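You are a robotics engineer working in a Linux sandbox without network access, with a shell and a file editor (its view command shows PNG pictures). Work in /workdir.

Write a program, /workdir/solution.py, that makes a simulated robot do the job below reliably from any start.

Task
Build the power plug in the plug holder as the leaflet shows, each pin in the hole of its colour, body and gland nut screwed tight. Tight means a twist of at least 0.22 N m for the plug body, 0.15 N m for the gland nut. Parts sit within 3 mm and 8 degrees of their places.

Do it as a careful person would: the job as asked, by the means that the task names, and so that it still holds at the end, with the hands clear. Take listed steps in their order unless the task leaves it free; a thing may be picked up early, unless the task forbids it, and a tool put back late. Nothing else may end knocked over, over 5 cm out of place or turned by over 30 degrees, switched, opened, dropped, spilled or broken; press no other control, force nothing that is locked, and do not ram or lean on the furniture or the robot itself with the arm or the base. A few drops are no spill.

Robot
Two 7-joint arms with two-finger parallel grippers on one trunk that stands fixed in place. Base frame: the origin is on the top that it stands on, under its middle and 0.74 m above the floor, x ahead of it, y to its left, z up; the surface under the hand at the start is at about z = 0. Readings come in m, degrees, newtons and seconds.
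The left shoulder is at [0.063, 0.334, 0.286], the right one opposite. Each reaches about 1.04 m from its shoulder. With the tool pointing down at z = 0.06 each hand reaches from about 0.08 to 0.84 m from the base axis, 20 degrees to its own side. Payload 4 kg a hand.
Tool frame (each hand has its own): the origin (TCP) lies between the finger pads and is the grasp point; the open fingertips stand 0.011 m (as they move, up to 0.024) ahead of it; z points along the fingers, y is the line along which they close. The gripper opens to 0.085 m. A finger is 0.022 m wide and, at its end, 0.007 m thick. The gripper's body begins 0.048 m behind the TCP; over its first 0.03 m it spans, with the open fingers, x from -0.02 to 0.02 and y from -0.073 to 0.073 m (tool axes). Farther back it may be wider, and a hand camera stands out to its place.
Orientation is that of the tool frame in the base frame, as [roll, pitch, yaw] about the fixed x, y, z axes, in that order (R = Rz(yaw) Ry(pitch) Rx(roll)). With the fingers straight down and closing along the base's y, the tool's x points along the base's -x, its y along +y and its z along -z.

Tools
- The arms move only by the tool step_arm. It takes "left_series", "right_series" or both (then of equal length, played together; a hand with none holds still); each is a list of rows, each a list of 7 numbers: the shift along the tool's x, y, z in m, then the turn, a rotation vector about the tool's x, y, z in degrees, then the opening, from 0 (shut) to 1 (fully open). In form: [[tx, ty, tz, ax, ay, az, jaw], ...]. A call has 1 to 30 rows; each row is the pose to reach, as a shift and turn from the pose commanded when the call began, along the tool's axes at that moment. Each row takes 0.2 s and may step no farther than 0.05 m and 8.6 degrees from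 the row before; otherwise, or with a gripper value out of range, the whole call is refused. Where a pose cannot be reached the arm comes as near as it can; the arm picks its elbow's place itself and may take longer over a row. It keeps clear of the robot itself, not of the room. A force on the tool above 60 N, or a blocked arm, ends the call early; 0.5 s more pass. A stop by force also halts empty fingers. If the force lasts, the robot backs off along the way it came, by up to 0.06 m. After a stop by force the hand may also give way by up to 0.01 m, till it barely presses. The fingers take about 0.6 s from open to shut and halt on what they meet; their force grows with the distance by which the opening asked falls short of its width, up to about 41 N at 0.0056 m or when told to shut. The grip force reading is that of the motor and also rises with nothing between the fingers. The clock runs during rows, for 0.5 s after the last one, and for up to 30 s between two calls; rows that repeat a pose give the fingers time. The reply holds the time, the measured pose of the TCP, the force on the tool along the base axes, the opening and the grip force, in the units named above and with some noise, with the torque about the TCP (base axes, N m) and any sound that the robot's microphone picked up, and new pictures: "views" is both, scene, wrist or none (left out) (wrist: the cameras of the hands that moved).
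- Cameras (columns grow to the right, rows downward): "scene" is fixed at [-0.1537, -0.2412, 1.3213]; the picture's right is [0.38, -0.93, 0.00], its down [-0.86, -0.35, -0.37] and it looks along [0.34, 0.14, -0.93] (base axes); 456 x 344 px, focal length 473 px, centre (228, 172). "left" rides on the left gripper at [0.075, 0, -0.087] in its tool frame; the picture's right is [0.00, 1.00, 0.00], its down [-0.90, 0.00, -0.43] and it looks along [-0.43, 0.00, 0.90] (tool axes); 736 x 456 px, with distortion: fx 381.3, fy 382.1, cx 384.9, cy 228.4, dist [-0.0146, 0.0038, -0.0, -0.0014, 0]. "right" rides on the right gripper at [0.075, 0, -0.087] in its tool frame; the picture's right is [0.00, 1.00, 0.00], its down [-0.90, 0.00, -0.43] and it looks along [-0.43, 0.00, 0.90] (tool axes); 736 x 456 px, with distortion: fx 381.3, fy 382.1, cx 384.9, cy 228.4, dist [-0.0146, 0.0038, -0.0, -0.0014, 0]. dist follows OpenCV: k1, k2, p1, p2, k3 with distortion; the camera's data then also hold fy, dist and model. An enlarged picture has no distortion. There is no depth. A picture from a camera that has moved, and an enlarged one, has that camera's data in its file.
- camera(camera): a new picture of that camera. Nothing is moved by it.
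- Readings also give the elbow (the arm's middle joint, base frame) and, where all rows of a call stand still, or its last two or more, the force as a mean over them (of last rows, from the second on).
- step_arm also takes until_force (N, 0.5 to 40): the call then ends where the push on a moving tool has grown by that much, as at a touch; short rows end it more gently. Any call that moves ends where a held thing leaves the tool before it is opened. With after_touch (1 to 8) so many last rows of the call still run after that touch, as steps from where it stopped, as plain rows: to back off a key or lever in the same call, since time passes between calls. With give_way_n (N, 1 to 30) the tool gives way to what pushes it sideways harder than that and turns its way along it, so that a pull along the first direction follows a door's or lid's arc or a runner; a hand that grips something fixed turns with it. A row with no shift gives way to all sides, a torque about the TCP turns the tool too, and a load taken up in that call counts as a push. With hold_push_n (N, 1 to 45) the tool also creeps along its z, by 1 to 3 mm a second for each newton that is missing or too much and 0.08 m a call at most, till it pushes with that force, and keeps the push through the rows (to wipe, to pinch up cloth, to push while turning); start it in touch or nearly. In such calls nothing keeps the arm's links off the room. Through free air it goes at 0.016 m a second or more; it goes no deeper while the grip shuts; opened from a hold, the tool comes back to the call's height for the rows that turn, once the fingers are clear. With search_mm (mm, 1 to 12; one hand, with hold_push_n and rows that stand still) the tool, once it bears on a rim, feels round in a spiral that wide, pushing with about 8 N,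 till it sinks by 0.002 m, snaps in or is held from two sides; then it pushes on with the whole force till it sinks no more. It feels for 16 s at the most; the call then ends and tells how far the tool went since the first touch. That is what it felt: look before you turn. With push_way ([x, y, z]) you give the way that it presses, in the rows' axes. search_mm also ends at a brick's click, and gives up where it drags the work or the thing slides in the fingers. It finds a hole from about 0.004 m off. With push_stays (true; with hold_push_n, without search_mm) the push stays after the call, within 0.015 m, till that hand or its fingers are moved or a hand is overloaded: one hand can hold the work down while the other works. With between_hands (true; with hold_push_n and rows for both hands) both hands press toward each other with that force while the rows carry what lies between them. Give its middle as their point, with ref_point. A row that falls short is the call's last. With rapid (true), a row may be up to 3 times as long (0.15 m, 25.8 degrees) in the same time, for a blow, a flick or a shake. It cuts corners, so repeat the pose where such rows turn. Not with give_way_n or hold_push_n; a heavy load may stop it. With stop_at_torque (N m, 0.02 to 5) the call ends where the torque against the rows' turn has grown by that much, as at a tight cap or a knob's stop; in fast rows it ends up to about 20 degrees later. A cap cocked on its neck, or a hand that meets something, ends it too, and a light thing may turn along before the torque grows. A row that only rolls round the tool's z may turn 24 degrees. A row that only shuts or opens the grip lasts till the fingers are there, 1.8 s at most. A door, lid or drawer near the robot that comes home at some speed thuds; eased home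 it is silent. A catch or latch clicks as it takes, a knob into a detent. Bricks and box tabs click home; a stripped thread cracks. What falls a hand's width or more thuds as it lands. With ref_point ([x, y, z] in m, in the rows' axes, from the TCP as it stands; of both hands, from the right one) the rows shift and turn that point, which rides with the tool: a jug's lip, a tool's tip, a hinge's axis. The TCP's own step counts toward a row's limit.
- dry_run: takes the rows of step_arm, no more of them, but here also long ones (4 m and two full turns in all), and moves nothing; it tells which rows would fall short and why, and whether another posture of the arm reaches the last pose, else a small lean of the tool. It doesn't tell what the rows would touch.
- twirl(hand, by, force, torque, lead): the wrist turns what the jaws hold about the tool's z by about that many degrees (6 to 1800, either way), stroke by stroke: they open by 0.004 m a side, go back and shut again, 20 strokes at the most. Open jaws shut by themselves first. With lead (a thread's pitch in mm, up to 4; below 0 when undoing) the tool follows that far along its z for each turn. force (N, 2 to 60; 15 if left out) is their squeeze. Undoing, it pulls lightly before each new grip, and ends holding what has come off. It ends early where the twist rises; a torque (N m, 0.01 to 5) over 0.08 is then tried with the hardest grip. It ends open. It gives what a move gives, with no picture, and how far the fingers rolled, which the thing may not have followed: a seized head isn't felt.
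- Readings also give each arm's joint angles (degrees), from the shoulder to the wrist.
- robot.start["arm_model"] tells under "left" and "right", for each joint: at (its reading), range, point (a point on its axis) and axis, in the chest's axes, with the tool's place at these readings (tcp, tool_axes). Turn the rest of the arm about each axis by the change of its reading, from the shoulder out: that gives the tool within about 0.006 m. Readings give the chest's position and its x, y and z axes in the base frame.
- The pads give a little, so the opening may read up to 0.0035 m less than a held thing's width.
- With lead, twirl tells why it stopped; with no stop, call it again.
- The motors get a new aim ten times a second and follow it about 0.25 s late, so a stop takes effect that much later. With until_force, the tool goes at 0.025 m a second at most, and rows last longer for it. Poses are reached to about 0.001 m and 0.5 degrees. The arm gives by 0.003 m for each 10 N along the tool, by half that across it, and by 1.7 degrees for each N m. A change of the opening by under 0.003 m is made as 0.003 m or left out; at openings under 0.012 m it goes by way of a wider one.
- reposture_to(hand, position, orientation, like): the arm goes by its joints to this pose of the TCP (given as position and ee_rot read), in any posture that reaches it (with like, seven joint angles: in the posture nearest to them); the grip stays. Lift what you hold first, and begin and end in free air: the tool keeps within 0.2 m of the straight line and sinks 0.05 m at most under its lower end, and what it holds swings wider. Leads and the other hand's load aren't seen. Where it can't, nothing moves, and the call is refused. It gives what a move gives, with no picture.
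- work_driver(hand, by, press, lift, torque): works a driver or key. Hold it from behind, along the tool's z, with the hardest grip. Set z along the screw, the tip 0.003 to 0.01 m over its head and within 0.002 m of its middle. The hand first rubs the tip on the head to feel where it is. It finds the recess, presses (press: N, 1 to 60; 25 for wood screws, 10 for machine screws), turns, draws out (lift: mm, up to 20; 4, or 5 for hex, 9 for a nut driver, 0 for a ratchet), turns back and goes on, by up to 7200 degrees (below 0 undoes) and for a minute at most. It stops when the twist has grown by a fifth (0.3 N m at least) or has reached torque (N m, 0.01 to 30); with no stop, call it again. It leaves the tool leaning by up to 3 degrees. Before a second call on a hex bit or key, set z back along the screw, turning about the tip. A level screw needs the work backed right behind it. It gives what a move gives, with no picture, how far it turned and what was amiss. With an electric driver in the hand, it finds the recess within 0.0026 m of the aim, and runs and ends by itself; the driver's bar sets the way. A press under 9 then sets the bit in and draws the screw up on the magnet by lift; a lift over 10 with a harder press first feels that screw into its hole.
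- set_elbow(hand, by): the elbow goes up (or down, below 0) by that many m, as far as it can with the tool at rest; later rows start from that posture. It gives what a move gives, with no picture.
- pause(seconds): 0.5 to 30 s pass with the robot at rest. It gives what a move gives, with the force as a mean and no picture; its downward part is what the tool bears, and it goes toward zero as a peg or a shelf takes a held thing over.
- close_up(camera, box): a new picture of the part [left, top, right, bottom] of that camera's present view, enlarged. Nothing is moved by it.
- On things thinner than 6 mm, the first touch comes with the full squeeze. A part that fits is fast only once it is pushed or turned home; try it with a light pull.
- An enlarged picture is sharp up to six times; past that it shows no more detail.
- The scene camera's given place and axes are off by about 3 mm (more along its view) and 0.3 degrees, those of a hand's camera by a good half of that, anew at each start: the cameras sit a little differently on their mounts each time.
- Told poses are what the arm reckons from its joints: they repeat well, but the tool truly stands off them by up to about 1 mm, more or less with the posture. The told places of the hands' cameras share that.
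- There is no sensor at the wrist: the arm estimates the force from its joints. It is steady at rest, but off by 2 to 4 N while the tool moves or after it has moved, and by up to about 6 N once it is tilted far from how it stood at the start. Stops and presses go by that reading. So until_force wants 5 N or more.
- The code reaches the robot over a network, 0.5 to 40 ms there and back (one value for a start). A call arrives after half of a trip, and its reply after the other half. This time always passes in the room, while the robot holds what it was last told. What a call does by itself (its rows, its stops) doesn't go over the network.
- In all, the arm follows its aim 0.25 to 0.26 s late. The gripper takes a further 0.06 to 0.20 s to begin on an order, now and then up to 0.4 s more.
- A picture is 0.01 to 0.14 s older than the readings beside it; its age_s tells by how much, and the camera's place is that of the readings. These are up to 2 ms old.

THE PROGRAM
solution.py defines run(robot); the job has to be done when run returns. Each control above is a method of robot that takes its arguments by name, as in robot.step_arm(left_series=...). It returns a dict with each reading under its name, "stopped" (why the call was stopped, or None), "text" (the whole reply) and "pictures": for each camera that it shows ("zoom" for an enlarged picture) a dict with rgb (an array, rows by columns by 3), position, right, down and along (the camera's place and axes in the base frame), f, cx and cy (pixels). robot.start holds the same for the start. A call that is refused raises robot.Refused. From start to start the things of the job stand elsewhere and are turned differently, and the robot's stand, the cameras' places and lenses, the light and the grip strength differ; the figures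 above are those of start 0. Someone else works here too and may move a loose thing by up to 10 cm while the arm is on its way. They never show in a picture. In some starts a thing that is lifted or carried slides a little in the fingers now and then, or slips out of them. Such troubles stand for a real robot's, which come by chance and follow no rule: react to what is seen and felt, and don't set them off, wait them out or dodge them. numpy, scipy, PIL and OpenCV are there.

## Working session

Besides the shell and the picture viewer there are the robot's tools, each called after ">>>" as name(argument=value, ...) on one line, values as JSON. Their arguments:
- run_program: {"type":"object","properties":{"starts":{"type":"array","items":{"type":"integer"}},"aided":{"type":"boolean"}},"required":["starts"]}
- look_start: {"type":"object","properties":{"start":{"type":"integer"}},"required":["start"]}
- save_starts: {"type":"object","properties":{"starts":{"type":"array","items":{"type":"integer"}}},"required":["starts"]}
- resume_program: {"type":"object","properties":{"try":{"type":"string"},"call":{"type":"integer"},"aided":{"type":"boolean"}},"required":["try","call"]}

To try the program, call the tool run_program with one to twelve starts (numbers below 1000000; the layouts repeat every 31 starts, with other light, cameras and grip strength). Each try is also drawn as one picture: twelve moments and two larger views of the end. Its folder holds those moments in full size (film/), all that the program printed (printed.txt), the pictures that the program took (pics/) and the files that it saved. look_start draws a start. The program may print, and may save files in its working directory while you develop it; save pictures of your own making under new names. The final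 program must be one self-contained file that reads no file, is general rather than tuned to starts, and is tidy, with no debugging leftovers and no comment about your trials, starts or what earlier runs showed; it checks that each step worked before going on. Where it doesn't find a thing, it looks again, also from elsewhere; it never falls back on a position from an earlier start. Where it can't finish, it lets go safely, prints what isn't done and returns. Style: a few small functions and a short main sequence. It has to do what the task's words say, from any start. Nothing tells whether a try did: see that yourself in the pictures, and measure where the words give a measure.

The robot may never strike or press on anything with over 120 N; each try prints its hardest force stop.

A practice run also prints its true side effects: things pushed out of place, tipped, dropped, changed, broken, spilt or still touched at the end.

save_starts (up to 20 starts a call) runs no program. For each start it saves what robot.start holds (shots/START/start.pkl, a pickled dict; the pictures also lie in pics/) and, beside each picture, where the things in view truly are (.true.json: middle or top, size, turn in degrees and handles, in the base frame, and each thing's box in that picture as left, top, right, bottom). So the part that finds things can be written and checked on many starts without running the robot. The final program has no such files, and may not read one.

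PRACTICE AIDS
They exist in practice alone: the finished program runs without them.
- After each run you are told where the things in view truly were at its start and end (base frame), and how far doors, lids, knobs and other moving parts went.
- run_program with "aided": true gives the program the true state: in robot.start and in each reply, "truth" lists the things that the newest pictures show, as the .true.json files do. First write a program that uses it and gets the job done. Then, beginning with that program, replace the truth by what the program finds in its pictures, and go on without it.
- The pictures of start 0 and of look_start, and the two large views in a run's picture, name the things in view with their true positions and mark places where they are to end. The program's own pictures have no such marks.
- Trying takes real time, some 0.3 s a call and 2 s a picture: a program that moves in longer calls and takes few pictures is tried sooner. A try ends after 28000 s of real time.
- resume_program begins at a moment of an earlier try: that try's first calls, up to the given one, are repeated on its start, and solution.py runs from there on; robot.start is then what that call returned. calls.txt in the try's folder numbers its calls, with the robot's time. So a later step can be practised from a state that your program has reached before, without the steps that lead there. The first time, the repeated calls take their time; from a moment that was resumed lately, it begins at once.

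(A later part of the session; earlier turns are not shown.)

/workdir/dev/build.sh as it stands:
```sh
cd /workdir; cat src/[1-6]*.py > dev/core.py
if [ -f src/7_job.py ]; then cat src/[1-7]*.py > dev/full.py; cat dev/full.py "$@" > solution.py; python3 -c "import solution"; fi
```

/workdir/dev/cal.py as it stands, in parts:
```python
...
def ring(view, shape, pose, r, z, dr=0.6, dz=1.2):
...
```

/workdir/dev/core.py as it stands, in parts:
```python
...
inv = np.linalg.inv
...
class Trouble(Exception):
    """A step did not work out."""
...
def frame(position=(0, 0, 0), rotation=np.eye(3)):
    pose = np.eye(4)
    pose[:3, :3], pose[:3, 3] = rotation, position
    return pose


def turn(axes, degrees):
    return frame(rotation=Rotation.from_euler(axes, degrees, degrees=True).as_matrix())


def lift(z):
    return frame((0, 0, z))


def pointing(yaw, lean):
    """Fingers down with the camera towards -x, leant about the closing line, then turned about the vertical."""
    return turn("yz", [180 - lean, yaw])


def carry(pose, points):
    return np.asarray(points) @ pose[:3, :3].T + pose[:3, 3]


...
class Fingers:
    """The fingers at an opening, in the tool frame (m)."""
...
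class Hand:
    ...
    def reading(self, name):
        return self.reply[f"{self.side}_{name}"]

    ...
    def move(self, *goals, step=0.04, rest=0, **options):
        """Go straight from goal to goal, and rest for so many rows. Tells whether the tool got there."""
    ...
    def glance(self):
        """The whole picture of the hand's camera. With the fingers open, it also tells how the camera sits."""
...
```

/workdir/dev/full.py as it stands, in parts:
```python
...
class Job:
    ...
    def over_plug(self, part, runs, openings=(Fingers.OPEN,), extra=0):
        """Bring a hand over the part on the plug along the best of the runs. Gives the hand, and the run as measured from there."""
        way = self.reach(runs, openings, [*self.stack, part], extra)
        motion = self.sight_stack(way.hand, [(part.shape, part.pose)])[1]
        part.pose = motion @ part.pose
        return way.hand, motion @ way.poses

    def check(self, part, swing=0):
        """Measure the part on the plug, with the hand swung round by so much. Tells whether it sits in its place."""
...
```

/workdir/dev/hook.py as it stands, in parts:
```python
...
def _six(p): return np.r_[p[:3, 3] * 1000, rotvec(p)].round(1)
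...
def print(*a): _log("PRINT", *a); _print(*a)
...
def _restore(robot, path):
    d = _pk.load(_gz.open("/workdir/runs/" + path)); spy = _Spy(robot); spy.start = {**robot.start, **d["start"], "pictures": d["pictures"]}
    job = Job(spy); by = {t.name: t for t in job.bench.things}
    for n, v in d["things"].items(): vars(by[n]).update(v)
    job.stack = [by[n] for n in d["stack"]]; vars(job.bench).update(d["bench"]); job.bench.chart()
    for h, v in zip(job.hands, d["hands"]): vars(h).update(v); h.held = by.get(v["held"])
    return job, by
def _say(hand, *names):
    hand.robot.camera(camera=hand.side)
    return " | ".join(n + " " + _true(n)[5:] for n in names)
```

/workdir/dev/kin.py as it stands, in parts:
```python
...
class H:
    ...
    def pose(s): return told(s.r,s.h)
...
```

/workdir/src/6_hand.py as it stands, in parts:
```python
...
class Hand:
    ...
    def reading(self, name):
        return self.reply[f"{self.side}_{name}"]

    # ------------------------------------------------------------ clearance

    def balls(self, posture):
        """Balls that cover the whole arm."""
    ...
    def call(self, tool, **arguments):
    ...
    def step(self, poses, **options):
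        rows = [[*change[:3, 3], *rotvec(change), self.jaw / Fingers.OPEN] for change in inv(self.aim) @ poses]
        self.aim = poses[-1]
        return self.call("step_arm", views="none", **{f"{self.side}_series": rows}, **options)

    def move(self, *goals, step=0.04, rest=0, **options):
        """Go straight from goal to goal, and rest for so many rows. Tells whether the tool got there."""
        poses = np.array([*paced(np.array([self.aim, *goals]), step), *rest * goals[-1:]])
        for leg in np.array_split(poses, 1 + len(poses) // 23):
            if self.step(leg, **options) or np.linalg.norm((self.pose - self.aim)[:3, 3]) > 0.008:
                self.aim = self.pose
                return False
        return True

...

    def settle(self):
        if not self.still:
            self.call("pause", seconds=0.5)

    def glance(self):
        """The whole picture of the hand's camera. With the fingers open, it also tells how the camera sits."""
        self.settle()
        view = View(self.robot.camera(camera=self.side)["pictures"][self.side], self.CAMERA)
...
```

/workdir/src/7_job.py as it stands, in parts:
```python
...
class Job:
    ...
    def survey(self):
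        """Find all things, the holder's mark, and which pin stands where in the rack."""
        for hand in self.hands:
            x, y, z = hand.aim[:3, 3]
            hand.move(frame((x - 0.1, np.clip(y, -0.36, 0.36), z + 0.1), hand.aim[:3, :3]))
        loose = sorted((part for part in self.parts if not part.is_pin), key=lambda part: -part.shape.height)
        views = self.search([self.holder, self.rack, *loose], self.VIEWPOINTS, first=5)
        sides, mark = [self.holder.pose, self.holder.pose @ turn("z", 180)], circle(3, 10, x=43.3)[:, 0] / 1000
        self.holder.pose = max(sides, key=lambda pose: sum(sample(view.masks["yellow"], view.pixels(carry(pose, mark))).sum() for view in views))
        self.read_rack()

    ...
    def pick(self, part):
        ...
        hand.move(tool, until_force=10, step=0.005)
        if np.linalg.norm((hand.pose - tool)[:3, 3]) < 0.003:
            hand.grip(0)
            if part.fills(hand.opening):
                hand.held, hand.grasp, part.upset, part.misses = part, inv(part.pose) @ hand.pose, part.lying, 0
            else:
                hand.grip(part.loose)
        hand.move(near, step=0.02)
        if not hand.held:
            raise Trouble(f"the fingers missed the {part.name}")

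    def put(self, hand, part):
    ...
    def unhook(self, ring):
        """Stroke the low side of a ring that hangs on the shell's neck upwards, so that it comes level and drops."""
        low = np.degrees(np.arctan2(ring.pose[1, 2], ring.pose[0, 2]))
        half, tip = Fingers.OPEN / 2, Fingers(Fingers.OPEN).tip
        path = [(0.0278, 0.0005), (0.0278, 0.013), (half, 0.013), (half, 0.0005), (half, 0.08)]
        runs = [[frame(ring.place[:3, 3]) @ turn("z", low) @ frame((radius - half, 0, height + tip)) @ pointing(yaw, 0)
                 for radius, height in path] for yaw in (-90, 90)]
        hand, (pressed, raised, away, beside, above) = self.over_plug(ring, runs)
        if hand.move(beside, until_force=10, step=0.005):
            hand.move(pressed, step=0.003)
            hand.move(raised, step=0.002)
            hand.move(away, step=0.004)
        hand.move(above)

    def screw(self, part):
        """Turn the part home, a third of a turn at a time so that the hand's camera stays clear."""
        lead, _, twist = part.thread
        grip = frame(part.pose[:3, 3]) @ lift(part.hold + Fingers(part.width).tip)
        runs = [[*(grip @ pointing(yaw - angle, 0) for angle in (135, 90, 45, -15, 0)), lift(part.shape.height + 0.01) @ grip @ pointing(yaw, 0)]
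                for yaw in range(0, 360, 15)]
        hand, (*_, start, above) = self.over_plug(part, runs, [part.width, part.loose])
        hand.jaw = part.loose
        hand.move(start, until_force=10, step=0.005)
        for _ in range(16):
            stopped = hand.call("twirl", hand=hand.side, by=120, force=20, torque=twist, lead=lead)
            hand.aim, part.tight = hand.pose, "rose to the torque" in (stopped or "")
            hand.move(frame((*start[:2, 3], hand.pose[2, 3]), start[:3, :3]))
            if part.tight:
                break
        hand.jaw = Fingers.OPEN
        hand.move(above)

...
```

```bash
cd /workdir && for r in 024 025 026 027 028; do echo == $r; grep -i "ring" runs/${r}_start0/printed.txt | head -14 | cut -c1-240; done
```

```text
== 024
ring [ -3.07  26.6   27.25   0.15 179.01  -0.31] 0.606237940594566
== 025
ring [ -0.43  -0.37  27.18   0.16 178.36   0.21] 0.7343451552979366
== 026
ring [ 0.97 -0.16 68.03] tilt 17.993332171215094 high 9.518182044799737 0.66
ring [-0.67 -0.31 60.23] tilt 2.632386159151427 high 97.13419758829409 0.55
== 027
   truth [(' ring', [0.24, 0.124, 0.061], 0, 81.0, [0.057, 0.065]), (' body', [0.24, 0.125, 0.111], 0, 70.0, [0.071, 0.15])]
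   truth [(' ring', [0.24, 0.124, 0.061], 0, 81.0, [0.057, 0.065]), (' body', [0.24, 0.124, 0.111], 0, 70.0, [0.071, 0.15])]
== 028
   truth [('shell', [0.238, 0.125, 0.042], 0, -92.0, [0.01, 0.074]), (' ring', [0.24, 0.125, 0.061], 0, 81.0, [0.057, 0.065]), (' body', [0.239, 0.125, 0.11], 0, -20.0, [0.07, 0.149])]
   truth [('shell', [0.238, 0.125, 0.042], 0, -92.0, [0.01, 0.074]), (' ring', [0.239, 0.125, 0.061], 0, 82.0, [0.057, 0.065]), (' body', [0.24, 0.125, 0.108], 0, 160.0, [0.069, 0.148])]
   truth [('shell', [0.239, 0.125, 0.042], 0, -92.0, [0.01, 0.074]), (' ring', [0.24, 0.125, 0.061], 0, 81.0, [0.057, 0.065]), (' body', [0.24, 0.125, 0.105], 0, 160.0, [0.066, 0.145])]
   truth [('shell', [0.238, 0.124, 0.042], 0, -91.0, [0.01, 0.074]), (' ring', [0.24, 0.125, 0.061], 0, 82.0, [0.057, 0.065]), (' body', [0.24, 0.124, 0.104], 0, 56.0, [0.065, 0.144])]
   truth [('shell', [0.238, 0.125, 0.042], 0, -91.0, [0.01, 0.074]), (' ring', [0.24, 0.125, 0.061], 0, 82.0, [0.057, 0.065]), (' body', [0.24, 0.124, 0.104], 0, 56.0, [0.065, 0.144])]
```

```bash
cd /workdir && cat runs/024_start0/printed.txt | cut -c1-240 | head -30; echo; cat runs/025_start0/printed.txt | cut -c1-240 | head -30; ls runs/024_start0
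```

```text
  wall 249.7 p [106.   55.6  29.6] err [-0.6 -0.2  0.4 -0.   0.   0. ] F [-0.3, -1.1, 1.4] T [0.07, -0.06, 0.2] w 0.0053 38.0 
ring [ -3.07  26.6   27.25   0.15 179.01  -0.31] 0.606237940594566
  at 255.7 p [240.8 151.5 130. ] err [ 0.43  0.3   0.   -0.1  -0.    0.1 ] F [-0.6, -1.2, 1.8] T [0.03, -0.25, 0.01] w 0.0053 38.4 
[([0.24, 0.126, 0.069], 11)]

  inside 249.5 p [106.2  29.4  28.2] err [-0.4  -0.5  -0.22 -0.    0.1   0.  ] F [-0.2, -1.2, 1.5] T [0.06, -0.07, 0.24] w 0.0385 0.1 
  up 250.6 p [105.9  28.2 148.5] err [-0.7   0.7  -0.52  0.2   0.    0.  ] F [0.2, -0.9, -0.5] T [0.11, 0.01, 0.02] w 0.0385 0.1 
   truth [([0.108, 0.028, 0.125], 1, [0.12, 0.13])]
ring [ -0.43  -0.37  27.18   0.16 178.36   0.21] 0.7343451552979366
stack [ 0.24 -0.54  0.1   0.04  0.36  0.11] 0.65
shell [ 1.72 -0.29  0.02  0.03  0.   -0.01] 0.45
   trim [-0.45 -0.51 -0.22]
   trim [-0.05 -0.21 -0.22]
   trim [-0.05 -0.21  0.08]
   trim [-0.05 -0.21 -0.02]
   trim [-0.55  0.69  0.08]
  at 259.9 p [236.7 125.1 129.5] err [ 0.78  0.12  0.08 -0.   -0.1  -0.  ] F [2.0, 0.7, 0.5] T [-0.27, 0.25, 0.07] w 0.0385 0.1 
   truth [([0.239, 0.125, 0.07], 15, [0.057, 0.084])]
calls.txt
film
film.png
o01_r.png
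pics
printed.txt
solution.py
```

```bash
cd /workdir && for r in 021 022 023; do echo == $r; cat runs/${r}_start0/printed.txt | cut -c1-200 | head -14; done; tail -30 runs/023_start0/solution.py
```

```text
== 021
trial 1 2.0 0
  settle 324.8 p [241.  153.8 129.6] err [ 0.44  0.16 -0.2   0.1  -0.   -0.1 ] F [0.7, -1.8, 1.5] T [0.21, -0.02, -0.03] w 0.0048 38.0 
  settle 325.5 p [240.9 153.8 129.7] err [ 0.34  0.16 -0.3   0.1  -0.   -0.1 ] F [0.7, -1.9, 1.4] T [0.23, -0.03, -0.04] w 0.0048 38.3 
  settle 326.3 p [240.9 153.9 129.7] err [ 0.34  0.06 -0.3   0.1  -0.   -0.1 ] F [0.6, -1.9, 1.5] T [0.21, 0.0, -0.05] w 0.0048 38.3 
  settle 327.0 p [241.  153.8 129.7] err [ 0.44  0.16 -0.3   0.1  -0.   -0.1 ] F [0.7, -1.8, 1.4] T [0.19, 0.01, -0.03] w 0.0048 38.1 
[('sealing r', [0.24, 0.123, 0.072], 19, 77.0), ('sealing r', [0.24, 0.123, 0.072], 19, 77.0)]
== 022
  side 333.4 p [237.  121.9 108.6] err [-0.2  -0.1   0.17  0.1  -0.   -0.1 ] F [-0.8, 0.1, -0.3] T [0.0, -0.17, -0.06] w 0.0539 0.1 
tip z 87.70794430450357
[('sealing r', [0.24, 0.123, 0.071], 17, 78.0), ('sealing r', [0.24, 0.123, 0.071], 17, 78.0)]
   stopped: hand): the force on the tool changed by as muc
  touch 336.5 p [236.9 122.1 101.8] err [-0.2  0.5 -0.3 -0.   0.1 -0. ] F [1.5, 1.9, 1.7] T [0.14, 0.19, -0.06] w 0.0543 1.7 
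tip z 80.98912636936753
[('sealing r', [0.239, 0.123, 0.071], 15, 79.0), ('sealing r', [0.239, 0.123, 0.071], 15, 79.0)]
  drag 338.8 p [237.1 123.8 100.1] err [ 0.  -0.3  0.6  0.  -0.  -0. ] F [1.0, 0.4, 3.6] T [0.18, 0.08, -0.07] w 0.0543 1.3 
tip z 79.28912636936752
[('sealing r', [0.24, 0.124, 0.071], 14, 79.0), ('sealing r', [0.24, 0.124, 0.071], 14, 79.0)]
  drag2 341.2 p [237.5 125.8  99.3] err [ 0.3 -0.2 -0.3  0.   0.  -0. ] F [0.1, -2.0, 2.0] T [0.34, -0.03, -0.09] w 0.0539 0.0 
tip z 78.40794430450357
[('sealing r', [0.24, 0.124, 0.071], 14, 79.0), ('sealing r', [0.24, 0.124, 0.071], 14, 79.0)]
== 023
  side 332.6 p [237.1 124.5 109.8] err [-0.1   0.1  -0.07 -0.2  -0.1  -0.1 ] F [0.3, -1.0, 0.4] T [0.12, -0.04, 0.0] w 0.0495 0.2 
tip z 88.07268088659734
[([0.24, 0.123, 0.071], 17)]
   stopped: hand): the force on the tool changed by as muc
  8 334.6 p [237.2 125.9 102.1] err [-0.  0.  0. -0. -0. -0.] F [1.6, -1.1, 2.6] T [0.32, 0.29, -0.01] w 0.0495 0.8 
tip z 80.37268088659735
[([0.24, 0.123, 0.075], 6)]
  16 336.6 p [237.5 127.1  95.5] err [ 0.3  -2.5  -5.77  0.3   0.2   0.4 ] F [-0.4, 3.9, 11.3] T [0.17, 0.04, -0.11] w 0.0508 4.1 
tip z 74.00858560106175
[([0.24, 0.123, 0.071], 14)]
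  28 337.4 p [237.4 127.1  95.4] err [ 0.2  -2.5  -5.67  0.3   0.2   0.4 ] F [-0.5, 4.0, 11.5] T [0.13, 0.03, -0.09] w 0.0508 4.0 
tip z 73.90858560106176
[([0.24, 0.123, 0.071], 14)]
    print('check',name,six(inv(holder@seat)@m@holder@seat),round(sc,2),round(sc2,2))
    overlay(name+'_check',v,below+[(shape,m@holder@seat)],A.fingers)
    return inv(holder)@m@holder@seat

def fetch(A,name,shape,yaw,tipz,width,to,**kw):
    p=truth(None,name)
    for k in range(3):
        g=pick(A,name,shape,p,heading(p)+180 if kw.get('keyed') else yaw,tipz,width,**kw)
        if A.opening>0.7*width: A.goto(to(g)); A.show('carried')
        if A.opening>0.7*width: return g
        print('LOST',name)
def tell(A,*names):
    print([(t['name'][:9],t['centre'],t['tilt'],t['yaw']) for t in A.robot.camera(camera='scene')['truth']+A.robot.camera(camera=A.h)['truth'] if any(n in t['name'] for n in names)])
def full_stack(): return list(zip([HOLDER,SHELL,CARRIER],[np.eye(4),lift(.01),lift(.054)]))+[(PIN,frame(np.r_[h,21.5]/1000)) for h in HOLES]+[(RETAINER,lift(.086))]
def settle(A,goal,tol=0.00025):
    for k in range(4):
        A.r=A.robot.reposture_to(hand=A.h,position=list(goal[:3,3]),orientation=list(Rotation.from_matrix(goal[:3,:3]).as_euler('xyz',degrees=True)),like=list(np.degrees(A.q))); A.aim=goal
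        A.show('settle')
        if np.linalg.norm((A.pose-goal)[:2,3])<tol: break
def run(robot):
    R=H(robot,'right'); R.mount=RM
    holder=frame([0.2375,0.1252,0.0009])@turn('z',180); stack=full_stack(); below=[(s,holder@p) for s,p in stack]
    W=0.0495; R.grip(0.056)
    top=lambda y,z: frame([0.2372,0.1246+y/1000,z/1000+0.0008+Fingers(W).tip])@pointing(180,0)
    def snap(n):
        R.show(n); print('tip z',(R.pose[2,3]-Fingers(R.opening).tip)*1000-0.8); print([(t['centre'],t['tilt']) for t in robot.camera(camera='right')['truth'] if 'ring' in t['name']])
    R.move(top(0,110)); R.move(top(0,88)); R.grip(W); snap('side')
    for f in (8,16,28):
        R.move(top(0,68),until_force=f,step=0.002); snap(f)
    v=R.look(carry(holder@lift(.07),RING.hull*1.3)); overlay('n',v,below[8:],R.fingers)
```

```bash
cd /workdir && for r in 016 017 018 019 020; do echo == $r; cat runs/${r}_start0/printed.txt | cut -c1-170 | tail -12; done; sed -n '/^def run/,$p' runs/019_start0/solution.py
```

```text
== 016
  up 248.4 p [105.8  29.2  33.1] err [-0.8  -0.3   0.08 -0.    0.    0.  ] F [-0.3, -1.5, -0.5] T [0.21, 0.03, 0.03] w 0.0572 0.0 
  grip 252.7 p [106.4  28.8  22.1] err [-0.2   0.1  -0.63 -0.    0.1   0.  ] F [0.6, -1.0, 1.4] T [0.17, 0.3, 0.04] w 0.0568 0.1 
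  up 254.9 p [106.2  29.3  33.3] err [-0.4  -0.4   0.17 -0.    0.1   0.  ] F [-0.9, -0.2, 0.7] T [0.06, -0.16, -0.07] w 0.0568 0.7 
  grip 259.3 p [106.5  29.4  21.4] err [-0.1  -0.5   0.38 -0.    0.1   0.  ] F [1.7, 0.2, 1.3] T [-0.08, 0.38, 0.08] w 0.0548 0.4 
  up 261.7 p [105.9  29.4  33.6] err [-0.7  -0.5   0.18 -0.    0.1   0.  ] F [2.8, -1.4, -0.6] T [0.2, 0.6, -0.01] w 0.0548 0.0 
  grip 268.1 p [106.3  29.3  22. ] err [-0.3  -0.4   0.08  0.4   0.    0.1 ] F [1.5, -0.4, 1.3] T [0.03, 0.24, -0.04] w 0.0539 4.4 
   stopped: stopped in row 1 (right hand): the held thing left the tool; the commanded pose is now the measured one
  up 269.7 p [106.4  29.2  24.2] err [-0.  -0.  -0.1  0.   0.  -0. ] F [1.5, -1.1, 0.7] T [0.07, 0.25, -0.06] w 0.0519 1.8 
  grip 273.6 p [106.4  28.9  22.6] err [-0.2   0.    0.05 -0.1   0.2   0.1 ] F [-0.3, -0.8, 1.6] T [-0.01, 0.06, 0.08] w 0.0504 1.3 
  up 275.8 p [106.3  28.7  34.8] err [-0.3   0.2  -0.15 -0.1   0.2   0.1 ] F [1.3, 0.2, -0.8] T [-0.17, 0.25, -0.14] w 0.0499 0.1 
  grip 281.0 p [106.7  29.   23.4] err [ 0.1  -0.1   0.09 -0.1   0.2   0.1 ] F [0.0, -1.4, 3.9] T [0.12, 0.1, 0.09] w 0.0451 1.5 
  up 283.2 p [106.2  29.   35.7] err [-0.4  -0.1  -0.21 -0.1   0.2   0.1 ] F [0.2, -0.5, -0.8] T [0.11, 0.14, -0.02] w 0.0449 0.0 
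== 017
  grip 275.0 p [106.8  29.2  20.8] err [ 0.2  -0.3   0.07  0.1  -0.    0.1 ] F [0.2, -0.1, 1.7] T [-0.08, 0.13, 0.0] w 0.0572 0.9 
  up 277.2 p [106.5  29.2  32.5] err [-0.1  -0.3   0.37  0.1  -0.    0.1 ] F [0.1, -2.2, -1.4] T [0.14, 0.14, -0.06] w 0.0568 0.0 
  grip 281.6 p [106.5  29.7  20.8] err [-0.1  -0.8   0.26  0.   -0.    0.1 ] F [-0.6, -0.5, 1.6] T [0.19, -0.01, -0.02] w 0.0563 0.3 
  up 283.8 p [106.4  29.   32.6] err [-0.2  -0.1   0.46  0.   -0.    0.1 ] F [-0.8, -1.6, -1.7] T [0.34, -0.08, -0.08] w 0.0561 0.1 
  grip 289.3 p [106.2  29.1  21.1] err [-0.4  -0.2   0.24  0.1   0.1   0.2 ] F [0.6, -0.7, 0.9] T [0.0, -0.01, -0.13] w 0.0548 0.4 
  up 291.7 p [106.6  28.8  33.3] err [0.   0.1  0.04 0.1  0.1  0.2 ] F [0.5, 0.1, -1.3] T [0.0, -0.01, 0.07] w 0.0543 0.0 
  grip 297.4 p [106.6  29.   21.9] err [-0.   -0.1  -0.29  0.   -0.1   0.3 ] F [2.4, -0.7, 1.4] T [-0.11, 0.29, -0.13] w 0.0508 0.8 
  up 299.6 p [106.7  29.3  33.7] err [ 0.1  -0.4  -0.09  0.   -0.1   0.3 ] F [-0.7, -1.5, -1.0] T [0.17, -0.09, -0.11] w 0.0537 0.0 
  grip 305.1 p [106.8  28.9  21.9] err [ 0.2  -0.    0.27  0.2   0.    0.3 ] F [0.2, 0.0, 2.6] T [-0.23, -0.03, 0.03] w 0.0508 0.8 
  up 307.3 p [106.5  29.2  33.9] err [-0.1  -0.3   0.27  0.2   0.    0.3 ] F [0.3, -2.4, -1.3] T [0.15, -0.02, 0.19] w 0.0499 0.1 
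  wall 316.0 p [106.7  56.6  26.5] err [0.1 0.1 0.  0.2 0.  0.3] F [1.6, 0.6, 1.4] T [-0.1, 0.06, 0.13] w 0.0048 38.3 
  up 318.4 p [106.8  57.2  38.1] err [ 0.2 -0.5  0.4  0.2  0.   0.3] F [0.8, -1.3, -3.1] T [0.02, 0.06, 0.12] w 0.0048 37.7 
== 018
  up 319.6 p [106.4  57.2 158.9] err [-0.4 -0.2 -0.6  0.1  0.   0. ] F [0.5, 0.9, -0.4] T [-0.12, 0.09, -0.17] w 0.0053 38.0 
  carried 321.4 p [238.6 151.4 154. ] err [ 0.04  0.14  0.34 -0.07 -0.06  0.08] F [-0.8, -1.7, 0.7] T [0.07, -0.08, 0.02] w 0.0053 38.2 
held ring [-2.47  0.3  -1.26 -0.1  -0.86  0.  ] 0.79
stack [-0.15 -0.04 -0.19  0.04  0.48  0.23] 0.64
  in 325.0 p [240.4 151.8 129.4] err [-0.02  0.15  0.53  0.07  0.1   0.  ] F [0.3, -0.6, 0.7] T [0.01, -0.04, 0.09] w 0.0048 37.9 
check ring [-0.12 -0.31 -0.24  0.07 -0.57  0.23] 0.55 0.35
   stopped: hand): the force on the tool changed by as muc
  pushed 334.0 p [238.1 125.9  92. ] err [ 0.  0.  0. -0. -0. -0.] F [1.1, -0.6, 0.5] T [0.09, 0.09, -0.04] w 0.0539 0.2 
0.07089028576918831
['stopped', 'text', 'time', 'left_position', 'left_ee_rot', 'left_ft_force', 'left_torque', 'left_opening', 'left_finger_force', 'left_joint angles', 'left_elbow', 'right
check ring [-0.73  0.03  0.11  0.44 -2.45  0.33] 0.57 0.29
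[{'name': 'sealing ring', 'centre': [0.24, 0.123, 0.07], 'size': [0.059, 0.059, 0.008], 'yaw': 84.0, 'tilt': 16, 'foot_top_z': [0.057, 0.084]}, {'name': 'plug body', 'cen
== 019
  0.052 0 248.2 p [106.1  29.6  21.8] err [-0.5  -0.7   0.26 -0.1  -0.    0.  ] F [-0.6, -2.2, 0.4] T [0.19, 0.02, -0.02] w 0.0508 0.5 
  0.052 0.002 250.1 p [106.3  29.6  23.9] err [-0.3  -0.7   0.16 -0.1  -0.    0.  ] F [-0.1, -2.1, 0.7] T [0.18, 0.13, 0.05] w 0.0508 0.9 
  0.052 0.005 252.2 p [106.   29.7  27.3] err [-0.6  -0.8  -0.24 -0.1  -0.    0.  ] F [0.2, -1.1, 1.5] T [0.04, 0.2, 0.04] w 0.0513 0.4 
  0.052 0.012 254.6 p [105.9  29.   33.7] err [-0.7  -0.1   0.37 -0.1  -0.    0.  ] F [-0.2, -1.1, -0.3] T [0.09, 0.05, 0.06] w 0.0504 0.1 
  0.042 0 261.9 p [106.3  29.1  23.6] err [-0.3  -0.2   0.12 -0.1  -0.    0.  ] F [-0.3, 1.7, 2.1] T [-0.27, -0.06, 0.0] w 0.0431 1.1 
  0.042 0.002 263.8 p [106.3  29.1  25.7] err [-0.3  -0.2   0.02 -0.1  -0.    0.  ] F [0.2, 0.7, 1.1] T [-0.17, -0.04, 0.01] w 0.0431 1.2 
  0.042 0.005 265.8 p [106.4  29.5  30.4] err [-0.2  -0.6  -1.68 -0.    0.    0.  ] F [0.4, -2.4, 5.1] T [0.15, 0.05, 0.03] w 0.0425 0.1 
  0.042 0.012 268.3 p [106.2  28.7  35.4] err [-0.4   0.2   0.32 -0.1  -0.    0.  ] F [1.3, -1.2, -1.1] T [0.14, 0.2, -0.04] w 0.0425 0.0 
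  0.0 0 276.3 p [106.   29.2  26.6] err [-0.6  -0.3  -0.96  0.2   0.    0.  ] F [0.2, -2.5, 2.3] T [0.26, 0.1, 0.07] w 0.0268 40.7 
  0.0 0.002 278.1 p [106.1  29.2  27.6] err [-0.5  -0.3   0.04  0.1   0.    0.  ] F [0.1, -2.3, -0.3] T [0.2, 0.01, 0.01] w 0.0268 40.1 
  0.0 0.005 280.2 p [106.1  29.2  30.1] err [-0.5  -0.3   0.54  0.1   0.    0.  ] F [-0.8, -1.4, -0.2] T [0.12, -0.15, -0.06] w 0.0268 40.5 
  0.0 0.012 282.6 p [105.9  28.9  38. ] err [-0.7   0.   -0.36  0.1   0.    0.  ] F [-0.6, 0.6, 0.7] T [-0.21, -0.09, -0.1] w 0.0268 41.0 
== 020
ring [ -3.44  26.54  24.77 179.93   0.     1.45] 0.7494991524309265
holder [ 238.19  125.17    0.92    0.13    0.1  -179.93] 0.7908863851343126
shell [ 1.06 -0.25 10.01 -0.    0.05  0.  ] 0.4725464181655848
carrier [-0.  0. 54. -0. -0.  0.] 0.0
retainer [ 1.39 -0.43 86.    0.01  0.01  0.27] 0.7337326747033229
[ 240.56  151.96  129.4  -180.      0.      0.  ] [ 238.6   151.3   144.6  -179.9     0.63   -0.  ]
  settle 326.5 p [240.6 152.2 129.1] err [ 0.04 -0.24  0.3   0.1  -0.   -0.1 ] F [0.6, -0.6, 1.6] T [-0.01, 0.11, 0.06] w 0.0048 38.0 
[('plug shel', [0.238, 0.124, 0.042], 0, -90.0), ('sealing r', [0.24, 0.123, 0.071], 17, 78.0), ('plug shel', [0.238, 0.124, 0.042], 0, -90.0), ('sealing r', [0.24, 0.123
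def run(robot):
    L=H(robot,'left'); R=H(robot,'right'); L.mount=LM; R.mount=RM
    p=frame([0.1061,0.0292,0]); base=R.aim
    for w in (0.052,0.042,0.0):
        R.move(lift(Fingers(max(w,.02)).tip+0.0016-base[2,3])@base)
        R.jaw=w/0.085; R.move(R.aim,hold=2); low=R.aim
        for z in (0,0.002,0.005,0.012):
            R.move(lift(z)@low,step=0.002)
            v=R.look(carry(p,RING.hull*1.2)); overlay(f'ring_{w}_{z}',v,[(RING,p)],R.fingers); R.show(f'{w} {z}')
        R.move(low,step=0.004); R.grip(0.07)
```

```bash
cd /workdir && cat > dev/exp.py <<'EOF'
def run(robot):
    job, by = _restore(robot, "040_start3/st/303.pkl"); ring = by["ring"]
    low = np.degrees(np.arctan2(ring.pose[1, 2], ring.pose[0, 2])); print("low", low, "place", ring.place[:3,3]*1000)
    half, tip = Fingers.OPEN / 2, Fingers(Fingers.OPEN).tip
    path = [(half, 0.002), (0.032, 0.002), (0.021, 0.002), (half, 0.08)]
    runs = [[frame(ring.place[:3, 3]) @ turn("z", low) @ frame((radius - half, 0, height + tip)) @ pointing(yaw, 0) for radius, height in path] for yaw in (-90, 90)]
    hand, (beside, near, deep, above) = job.over_plug(ring, runs)
    def tell(n):
        p = carry(inv(frame(ring.place[:3, 3]) @ turn("z", low)), hand.pose[:3, 3]) * 1000 + [42.5, 0, -10.6]
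        print(n, p.round(1), hand.reading("ft_force"), hand.opening, _say(hand, "ring", "shell"))
    hand.move(beside, step=0.01); hand.move(near, step=0.005); tell("near")
    hand.move(deep, step=0.001, until_force=5); tell("touch")
    base = hand.pose
    for z in (2, 4, 6, 8, 10, 12):
        hand.move(lift(z / 1000) @ base, step=0.002); tell(z)
    hand.move(lift(0.012) @ beside, step=0.004); tell("away")
    hand.move(above)
EOF
sh dev/build.sh dev/hook.py dev/exp.py
```

```text
(no output)
```

>>> resume_program(try="040_start3", call=303, aided=true)

```text
start 3: the program ran to its end; ended at 469 s after 23 calls; force stops 0; side effects: none; picture: runs/042_start3/film.png
truly, at the start (base frame, m): plug shell middle [0.251, 0.223, 0.032], turned -50.0 degrees; contact carrier middle [0.157, 0.333, 0.015], turned -112.0 degrees; green contact pin middle [0.28, -0.298, 0.049], turned -90.0 degrees; brown contact pin middle [0.28, -0.184, 0.048], turned -90.0 degrees; grey contact pin middle [0.28, -0.222, 0.048], turned -90.0 degrees; blue contact pin middle [0.28, -0.26, 0.048], turned -90.0 degrees; pin retainer middle [0.426, 0.318, 0.006], turned -40.0 degrees; sealing ring middle [0.367, -0.114, 0.004], turned -168.0 degrees; clamping cage middle [0.442, -0.299, 0.012], turned -3.0 degrees; cable grommet middle [0.331, -0.364, 0.013], turned -4.0 degrees; plug body middle [0.451, 0.018, 0.03], turned -27.0 degrees; gland nut middle [0.197, -0.314, 0.017], turned 58.0 degrees; parts carton middle [0.655, -0.39, 0.075], turned -92.0 degrees; leaflet middle [0.646, -0.008, 0.133], turned -98.0 degrees
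truly, at the end (base frame, m): plug shell middle [0.289, 0.075, 0.042], turned -88.0 degrees; contact carrier middle [0.289, 0.075, 0.069], turned -88.0 degrees; green contact pin middle [0.275, 0.074, 0.062], turned -72.0 degrees; brown contact pin middle [0.286, 0.06, 0.063], turned -29.0 degrees; black contact pin middle [0.302, 0.067, 0.063], turned -29.0 degrees; grey contact pin middle [0.301, 0.084, 0.063], turned -82.0 degrees; blue contact pin middle [0.284, 0.089, 0.063], turned -58.0 degrees; pin retainer middle [0.29, 0.075, 0.092], turned -87.0 degrees; sealing ring middle [0.29, 0.075, 0.071], turned 168.0 degrees; clamping cage middle [0.442, -0.299, 0.012], turned -3.0 degrees; plug body middle [0.451, 0.018, 0.03], turned -27.0 degrees; gland nut middle [0.197, -0.314, 0.017], turned 58.0 degrees; leaflet middle [0.646, -0.008, 0.133], turned -98.0 degrees
low -123.76047699730965 place [287.69  72.33  56.95]
near [31.9 -0.4  2. ] [0.1, -0.8, -0.1] 0.0851 ring [289.  74.  71.] yaw 78 tilt 16 | shell [288.  75.  42.] yaw -179 tilt 0
touch [25.6  0.5  1.4] [-0.6, -2.0, -0.8] 0.0851 ring [289.  74.  71.] yaw 78 tilt 16 | shell [289.  75.  42.] yaw -179 tilt 0
2 [25.5  0.4  3.6] [-0.6, -0.3, -2.4] 0.0851 ring [289.  75.  71.] yaw 78 tilt 15 | shell [289.  75.  42.] yaw -179 tilt 0
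4 [25.6  0.3  6.3] [0.5, -0.3, -1.6] 0.0851 ring [290.  75.  71.] yaw 78 tilt 14 | shell [289.  75.  42.] yaw -179 tilt 0
6 [25.9  0.2  8.1] [0.7, -1.7, -2.3] 0.0851 ring [290.  75.  71.] yaw 78 tilt 14 | shell [289.  75.  42.] yaw -178 tilt 0
8 [25.5  0.3 10.7] [1.5, -1.7, -1.7] 0.0851 ring [290.  75.  71.] yaw 78 tilt 15 | shell [289.  75.  42.] yaw -178 tilt 0
10 [25.5  0.4 11.6] [1.5, -1.7, -2.0] 0.0851 ring [290.  75.  71.] yaw 78 tilt 15 | shell [289.  75.  42.] yaw -178 tilt 0
12 [25.8  0.4 13.9] [1.7, -0.4, -1.9] 0.0851 ring [290.  75.  71.] yaw 78 tilt 15 | shell [289.  75.  42.] yaw -178 tilt 0
away [42.4 -0.3 14.5] [0.3, 2.0, -0.3] 0.0851 ring [290.  75.  71.] yaw 78 tilt 15 | shell [289.  75.  42.] yaw -178 tilt 0
```

```bash
cd /workdir && cat > dev/exp.py <<'EOF'
def run(robot):
    job, by = _restore(robot, "040_start3/st/303.pkl"); ring = by["ring"]
    hand = job.hands[1]; hand.glance(); print("mount", _six(inv(Hand.CAMERA) @ hand.mount), hand.mount_score)
    job.check(ring)
    low = np.degrees(np.arctan2(ring.pose[1, 2], ring.pose[0, 2])); print("low", low, "place", ring.place[:3,3]*1000)
    half, tip = Fingers.OPEN / 2, Fingers(Fingers.OPEN).tip
    path = [(half, 0.002), (0.032, 0.002), (0.021, 0.002), (half, 0.08)]
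    runs = [[frame(ring.place[:3, 3]) @ turn("z", low) @ frame((radius - half, 0, height + tip)) @ pointing(yaw, 0) for radius, height in path] for yaw in (-90, 90)]
    hand, (beside, near, deep, above) = job.over_plug(ring, runs)
    print("place", ring.place[:3,3]*1000)
    def tell(n):
        p = carry(inv(frame(ring.place[:3, 3]) @ turn("z", low)), hand.pose[:3, 3]) * 1000 + [42.5, 0, -10.6]
        print(n, p.round(1), hand.reading("ft_force"), hand.opening, _say(hand, "ring", "shell"))
    hand.move(beside, step=0.01); hand.move(near, step=0.005); tell("near")
    hand.move(deep, step=0.001, until_force=10); tell("touch")
    base = hand.pose
    for z in (0, 2, 4, 6, 8, 10, 12):
        hand.move(lift(z / 1000) @ base, step=0.002); tell(z)
    hand.move(lift(0.012) @ beside, step=0.004); tell("away")
    hand.move(above)
EOF
sh dev/build.sh dev/hook.py dev/exp.py
```

```text
(no output)
```

>>> resume_program(try="040_start3", call=303, aided=true)

```text
start 3: the program ran to its end; ended at 474 s after 31 calls; force stops 0; side effects: none; picture: runs/043_start3/film.png
truly, at the start (base frame, m): plug shell middle [0.251, 0.223, 0.032], turned -50.0 degrees; contact carrier middle [0.157, 0.333, 0.015], turned -112.0 degrees; green contact pin middle [0.28, -0.298, 0.049], turned -90.0 degrees; brown contact pin middle [0.28, -0.184, 0.048], turned -90.0 degrees; grey contact pin middle [0.28, -0.222, 0.048], turned -90.0 degrees; blue contact pin middle [0.28, -0.26, 0.048], turned -90.0 degrees; pin retainer middle [0.426, 0.318, 0.006], turned -40.0 degrees; sealing ring middle [0.367, -0.114, 0.004], turned -168.0 degrees; clamping cage middle [0.442, -0.299, 0.012], turned -3.0 degrees; cable grommet middle [0.331, -0.364,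 0.013], turned -4.0 degrees; plug body middle [0.451, 0.018, 0.03], turned -27.0 degrees; gland nut middle [0.197, -0.314, 0.017], turned 58.0 degrees; parts carton middle [0.655, -0.39, 0.075], turned -92.0 degrees; leaflet middle [0.646, -0.008, 0.133], turned -98.0 degrees
truly, at the end (base frame, m): plug shell middle [0.289, 0.075, 0.042], turned -88.0 degrees; contact carrier middle [0.289, 0.075, 0.069], turned -87.0 degrees; green contact pin middle [0.275, 0.074, 0.062], turned -72.0 degrees; brown contact pin middle [0.286, 0.061, 0.063], turned -29.0 degrees; black contact pin middle [0.303, 0.067, 0.063], turned -29.0 degrees; grey contact pin middle [0.302, 0.085, 0.063], turned -82.0 degrees; blue contact pin middle [0.285, 0.089, 0.063], turned -58.0 degrees; pin retainer middle [0.29, 0.075, 0.092], turned -87.0 degrees; sealing ring middle [0.291, 0.075, 0.061], turned 167.0 degrees; clamping cage middle [0.442, -0.299, 0.012], turned -3.0 degrees; plug body middle [0.451, 0.018, 0.03], turned -27.0 degrees; gland nut middle [0.197, -0.314, 0.017], turned 58.0 degrees; leaflet middle [0.646, -0.008, 0.133], turned -98.0 degrees
mount [-2.8  0.6  0.1 -0.  -0.   0. ] 0.7506570030017585
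low -123.60535308328572 place [289.14  74.69  57.16]
place [289.36  74.83  57.24]
near [31.9 -0.1  2.1] [0.5, -0.5, 1.0] 0.0851 ring [289.  74.  71.] yaw 78 tilt 16 | shell [288.  75.  42.] yaw -179 tilt 0
touch [28.4  0.4  1.9] [1.2, -1.1, 0.5] 0.0851 ring [290.  75.  72.] yaw 79 tilt 16 | shell [289.  76.  42.] yaw -179 tilt 0
0 [28.5  0.1  1.9] [-0.2, -2.2, 0.8] 0.0851 ring [289.  75.  71.] yaw 78 tilt 16 | shell [288.  75.  42.] yaw -179 tilt 0
2 [27.7 -0.2  4.6] [-0.3, -0.2, -0.8] 0.0851 ring [290.  76.  72.] yaw 78 tilt 14 | shell [289.  76.  43.] yaw -179 tilt 2
4 [28.4  0.   6.5] [-0.4, 0.7, -1.8] 0.0851 ring [290.  75.  71.] yaw 78 tilt 12 | shell [289.  75.  42.] yaw -179 tilt 0
6 [27.9  0.   8.5] [0.0, 0.1, -0.9] 0.0851 ring [290.  75.  70.] yaw 79 tilt 10 | shell [289.  75.  42.] yaw -178 tilt 0
8 [27.8 -0.4  9.8] [-0.2, 0.5, -0.8] 0.0851 ring [290.  75.  69.] yaw 78 tilt 9 | shell [289.  75.  42.] yaw -178 tilt 0
10 [27.7 -0.2 12.3] [1.2, -0.1, -1.2] 0.0851 ring [290.  75.  69.] yaw 78 tilt 9 | shell [289.  75.  42.] yaw -178 tilt 0
12 [27.7 -0.2 14.1] [2.3, 0.6, -2.2] 0.0851 ring [291.  75.  61.] yaw 77 tilt 0 | shell [289.  75.  42.] yaw -178 tilt 0
away [41.9 -0.5 14.2] [1.1, -0.7, 0.8] 0.0851 ring [291.  75.  61.] yaw 77 tilt 0 | shell [289.  75.  42.] yaw -178 tilt 0
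```

```bash
cd /workdir && cat > dev/exp.py <<'EOF'
def run(robot):
    s = robot.start; print(s["right_position"], s["right_joint angles"], s["left_joint angles"], s["left_position"])
    r = robot.step_arm(right_series=[[0, 0, 0.0048 * k, 0, 0, 0, 0.716] for k in range(1, 7)], until_force=10, views="scene")
    print(r["text"][:900])
    r = robot.pause(seconds=1); print(r["right_position"])
EOF
sh dev/build.sh dev/hook.py dev/exp.py
```

```text
(no output)
```

>>> resume_program(try="040_start4", call=84)

```text
start 4: the program ran to its end; ended at 172 s after 2 calls; force stops 0; side effects: none; picture: runs/044_start4/film.png
truly, at the start (base frame, m): plug shell middle [0.205, 0.136, 0.032], turned -136.0 degrees; contact carrier middle [0.332, 0.267, 0.015], turned 47.0 degrees; green contact pin middle [0.23, -0.148, 0.049], turned -90.0 degrees; brown contact pin middle [0.23, -0.034, 0.048], turned -90.0 degrees; black contact pin middle [0.23, -0.186, 0.048], turned -90.0 degrees; grey contact pin middle [0.23, -0.072, 0.048], turned -90.0 degrees; blue contact pin middle [0.23, -0.11, 0.048], turned -90.0 degrees; pin retainer middle [0.292, 0.533, 0.006], turned -12.0 degrees; sealing ring middle [0.064, 0.2, 0.004], turned 56.0 degrees; clamping cage middle [0.363, 0.126, 0.012], turned 116.0 degrees; cable grommet middle [0.07, -0.124, 0.013], turned -74.0 degrees; plug body middle [0.174, 0.356, 0.03], turned 158.0 degrees; gland nut middle [0.351, -0.171, 0.017], turned -167.0 degrees; leaflet middle [0.581, 0.175, 0.133], turned -82.0 degrees; parts carton middle [0.605, -0.24, 0.075], turned -92.0 degrees; parts carton middle [0.605, 0.56, 0.075], turned -87.0 degrees
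truly, at the end (base frame, m): plug shell middle [0.238, 0.225, 0.042], turned -88.0 degrees; contact carrier middle [0.332, 0.267, 0.015], turned 47.0 degrees; pin retainer middle [0.292, 0.533, 0.006], turned -12.0 degrees; sealing ring middle [0.064, 0.2, 0.004], turned 56.0 degrees; clamping cage middle [0.363, 0.126, 0.012], turned 116.0 degrees; cable grommet middle [0.07, -0.124, 0.013], turned -74.0 degrees; plug body middle [0.174, 0.356, 0.03], turned 158.0 degrees; gland nut middle [0.351, -0.171, 0.017], turned -167.0 degrees; leaflet middle [0.581, 0.175, 0.133], turned -82.0 degrees; parts carton middle [0.605, 0.56, 0.075], turned -87.0 degrees
[0.3288, 0.2666, 0.0656] [57.0, 62.9, -23.9, 50.6, 22.1, 70.8, 76.3] [47.4, -27.3, -42.5, 49.1, 71.8, 109.6, -31.2] [0.1551, 0.3125, 0.8763]
time: 170.1
left_position: [0.1551, 0.3125, 0.8763]
left_ee_rot: [-174.0, -82.1, -8.5]
left_ft_force: [-1.0, -1.8, 1.1]
left_torque: [0.18, 0.25, 0.3]
left_opening: 0.0851
left_finger_force: 0.1
left_joint angles: [47.4, -27.3, -42.5, 49.1, 71.8, 109.6, -31.2]
left_elbow: [-0.0681, 0.48, 0.658]
right_position: [0.3289, 0.2669, 0.0371]
right_ee_rot: [-179.3, -0.2, 152.6]
right_ft_force: [-0.5, 1.7, 1.4]
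right_torque: [-0.08, -0.14, 0.08]
right_opening: 0.0611
right_finger_force: 0.0
right_joint angles: [57.0, 64.9, -23.4, 51.6, 22.6, 67.8, 75.9]
right_elbow: [0.272, -0.0141, 0.466]
right joints allow a turn about the tool's z of: [280.0, -110.0]
chest position: [0.0003, -0.0, 0.286]
chest axes: [[1.0, 0.0, 0.0], [0.0, 1.0, 0.0], [0.0, 0.0, 1.0]]
[0.329, 0.2669, 0.0371]
```

```bash
cd /workdir && cat > dev/exp.py <<'EOF'
def run(robot):
    s = robot.start; print(s["right_position"], s["right_ee_rot"], s["right_ft_force"], s["stopped"]); print(s["text"][-600:])
    r = robot.pause(seconds=1); print(r["right_position"], r["right_ft_force"])
    r = robot.step_arm(right_series=[[0, 0, 0, 0, 0, 0, 0.88]] * 3, views="none")
    print(r["right_position"], r["right_ee_rot"], r["right_ft_force"])
    r = robot.step_arm(right_series=[[0, 0, -0.02 * k, 0, 0, 0, 0.88] for k in (1, 2, 3)], views="none")
    print(r["right_position"], r["right_ee_rot"], r["right_ft_force"])
EOF
sh dev/build.sh dev/hook.py dev/exp.py
```

```text
(no output)
```

>>> resume_program(try="040_start4", call=67)

```text
start 4: the program ran to its end; ended at 152 s after 3 calls; force stops 0; side effects: none; picture: runs/045_start4/film.png
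truly, at the start (base frame, m): plug shell middle [0.205, 0.136, 0.032], turned -136.0 degrees; contact carrier middle [0.332, 0.267, 0.015], turned 47.0 degrees; green contact pin middle [0.23, -0.148, 0.049], turned -90.0 degrees; brown contact pin middle [0.23, -0.034, 0.048], turned -90.0 degrees; black contact pin middle [0.23, -0.186, 0.048], turned -90.0 degrees; grey contact pin middle [0.23, -0.072, 0.048], turned -90.0 degrees; blue contact pin middle [0.23, -0.11, 0.048], turned -90.0 degrees; pin retainer middle [0.292, 0.533, 0.006], turned -12.0 degrees; sealing ring middle [0.064, 0.2, 0.004], turned 56.0 degrees; clamping cage middle [0.363, 0.126, 0.012], turned 116.0 degrees; cable grommet middle [0.07, -0.124, 0.013], turned -74.0 degrees; plug body middle [0.174, 0.356, 0.03], turned 158.0 degrees; gland nut middle [0.351, -0.171, 0.017], turned -167.0 degrees; leaflet middle [0.581, 0.175, 0.133], turned -82.0 degrees; parts carton middle [0.605, -0.24, 0.075], turned -92.0 degrees; parts carton middle [0.605, 0.56, 0.075], turned -87.0 degrees
truly, at the end (base frame, m): plug shell middle [0.238, 0.225, 0.042], turned -88.0 degrees; contact carrier middle [0.332, 0.267, 0.015], turned 47.0 degrees; pin retainer middle [0.292, 0.533, 0.006], turned -12.0 degrees; sealing ring middle [0.064, 0.2, 0.004], turned 56.0 degrees; clamping cage middle [0.363, 0.126, 0.012], turned 116.0 degrees; cable grommet middle [0.07, -0.124, 0.013], turned -74.0 degrees; plug body middle [0.174, 0.356, 0.03], turned 158.0 degrees; gland nut middle [0.351, -0.171, 0.017], turned -167.0 degrees; leaflet middle [0.581, 0.175, 0.133], turned -82.0 degrees
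[0.2388, 0.2243, 0.061] [-180.0, -1.0, 32.0] [1.8, 3.1, 8.3] None
lbow: [-0.0681, 0.48, 0.658]
right_position: [0.2388, 0.2243, 0.061]
right_ee_rot: [-180.0, -1.0, 32.0]
right_ft_force: [1.8, 3.1, 8.3]
right_mean force: [1.01, 2.49, 7.39]
right_torque: [-0.37, 0.16, 0.03]
right_opening: 0.0589
right_finger_force: 41.8
right_joint angles: [70.7, 50.4, -3.1, 75.5, 3.7, 53.4, -42.9]
right_elbow: [0.172, -0.026, 0.554]
right joints allow a turn about the tool's z of: [170.0, -250.0]
the right tool went since the first touch: [-0.0007, -0.0005, 0.0]
chest position: [0.0003, -0.0, 0.286]
chest axes: [[1.0, 0.0, 0.0001], [0.0, 1.0, 0.0001], [-0.0001, -0.0001, 1.0]]
[0.2387, 0.2243, 0.061] [1.8, 2.9, 8.2]
[0.2387, 0.2243, 0.0609] [-180.0, -1.0, 32.0] [0.3, 2.2, 1.6]
[0.2364, 0.2222, 0.1161] [179.8, -0.6, 33.0] [-0.6, 0.9, -1.3]
```

```bash
cd /workdir && python3 - <<'EOF'
import re
p='src/6_hand.py'; s=open(p).read()
s=s.replace('''    def settle(self):
        if not self.still:
            self.call("pause", seconds=0.5)
''','''    def settle(self):
        """Come to rest, and reckon from the measured pose if the aim has strayed from it."""
        if not self.still:
            self.call("pause", seconds=0.5)
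        if self.astray() > 0.0015:
            self.aim = self.pose
''')
s=s.replace('''if self.step(leg, **options) or np.linalg.norm((self.pose - self.aim)[:3, 3]) > 0.008:''','''if self.step(leg, **options) or self.astray() > 0.008:''')
s=s.replace('''        return self.reply[f"{self.side}_{name}"]
''','''        return self.reply[f"{self.side}_{name}"]

    def astray(self):
        return np.linalg.norm((self.pose - self.aim)[:3, 3])
''')
open(p,'w').write(s)
p='src/7_job.py'; s=open(p).read()
s=s.replace('''            hand.move(frame((x - 0.1, np.clip(y, -0.36, 0.36), z + 0.1), hand.aim[:3, :3]))
''','''            hand.move(frame((x - 0.1, np.clip(y, -0.36, 0.36), z + 0.1), hand.aim[:3, :3]))
            hand.glance()
''')
s=s.replace('''        if not hand.held:
            raise Trouble(f"the fingers missed''','''        if not hand.held:
            hand.barred.append(way.poses[0])
            raise Trouble(f"the fingers missed''')
a=s.index('        path = [(0.0278'); b=s.index('    def screw(')
s=s[:a]+'''        path = [(0.025, 0.002), (0.033, 0.002), (half, 0.002), (half, 0.08)]
        runs = [[frame(ring.place[:3, 3]) @ turn("z", low) @ frame((radius - half, 0, height + tip)) @ pointing(yaw, 0)
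                 for radius, height in path] for yaw in (-90, 90)]
        hand, (pressed, near, beside, above) = self.over_plug(ring, runs)
        if hand.move(beside, until_force=10, step=0.005):
            hand.move(near, step=0.005)
            hand.move(pressed, until_force=10, step=0.001)
            touching = frame((pressed - near)[:3, 3] / 16) @ hand.aim
            hand.move(touching, lift(0.012) @ touching, step=0.001)
            hand.move(lift(0.012) @ beside, step=0.004)
        hand.move(above)

'''+s[b:]
open(p,'w').write(s)
EOF
sh dev/build.sh dev/hook.py
```

```text
(no output)
```

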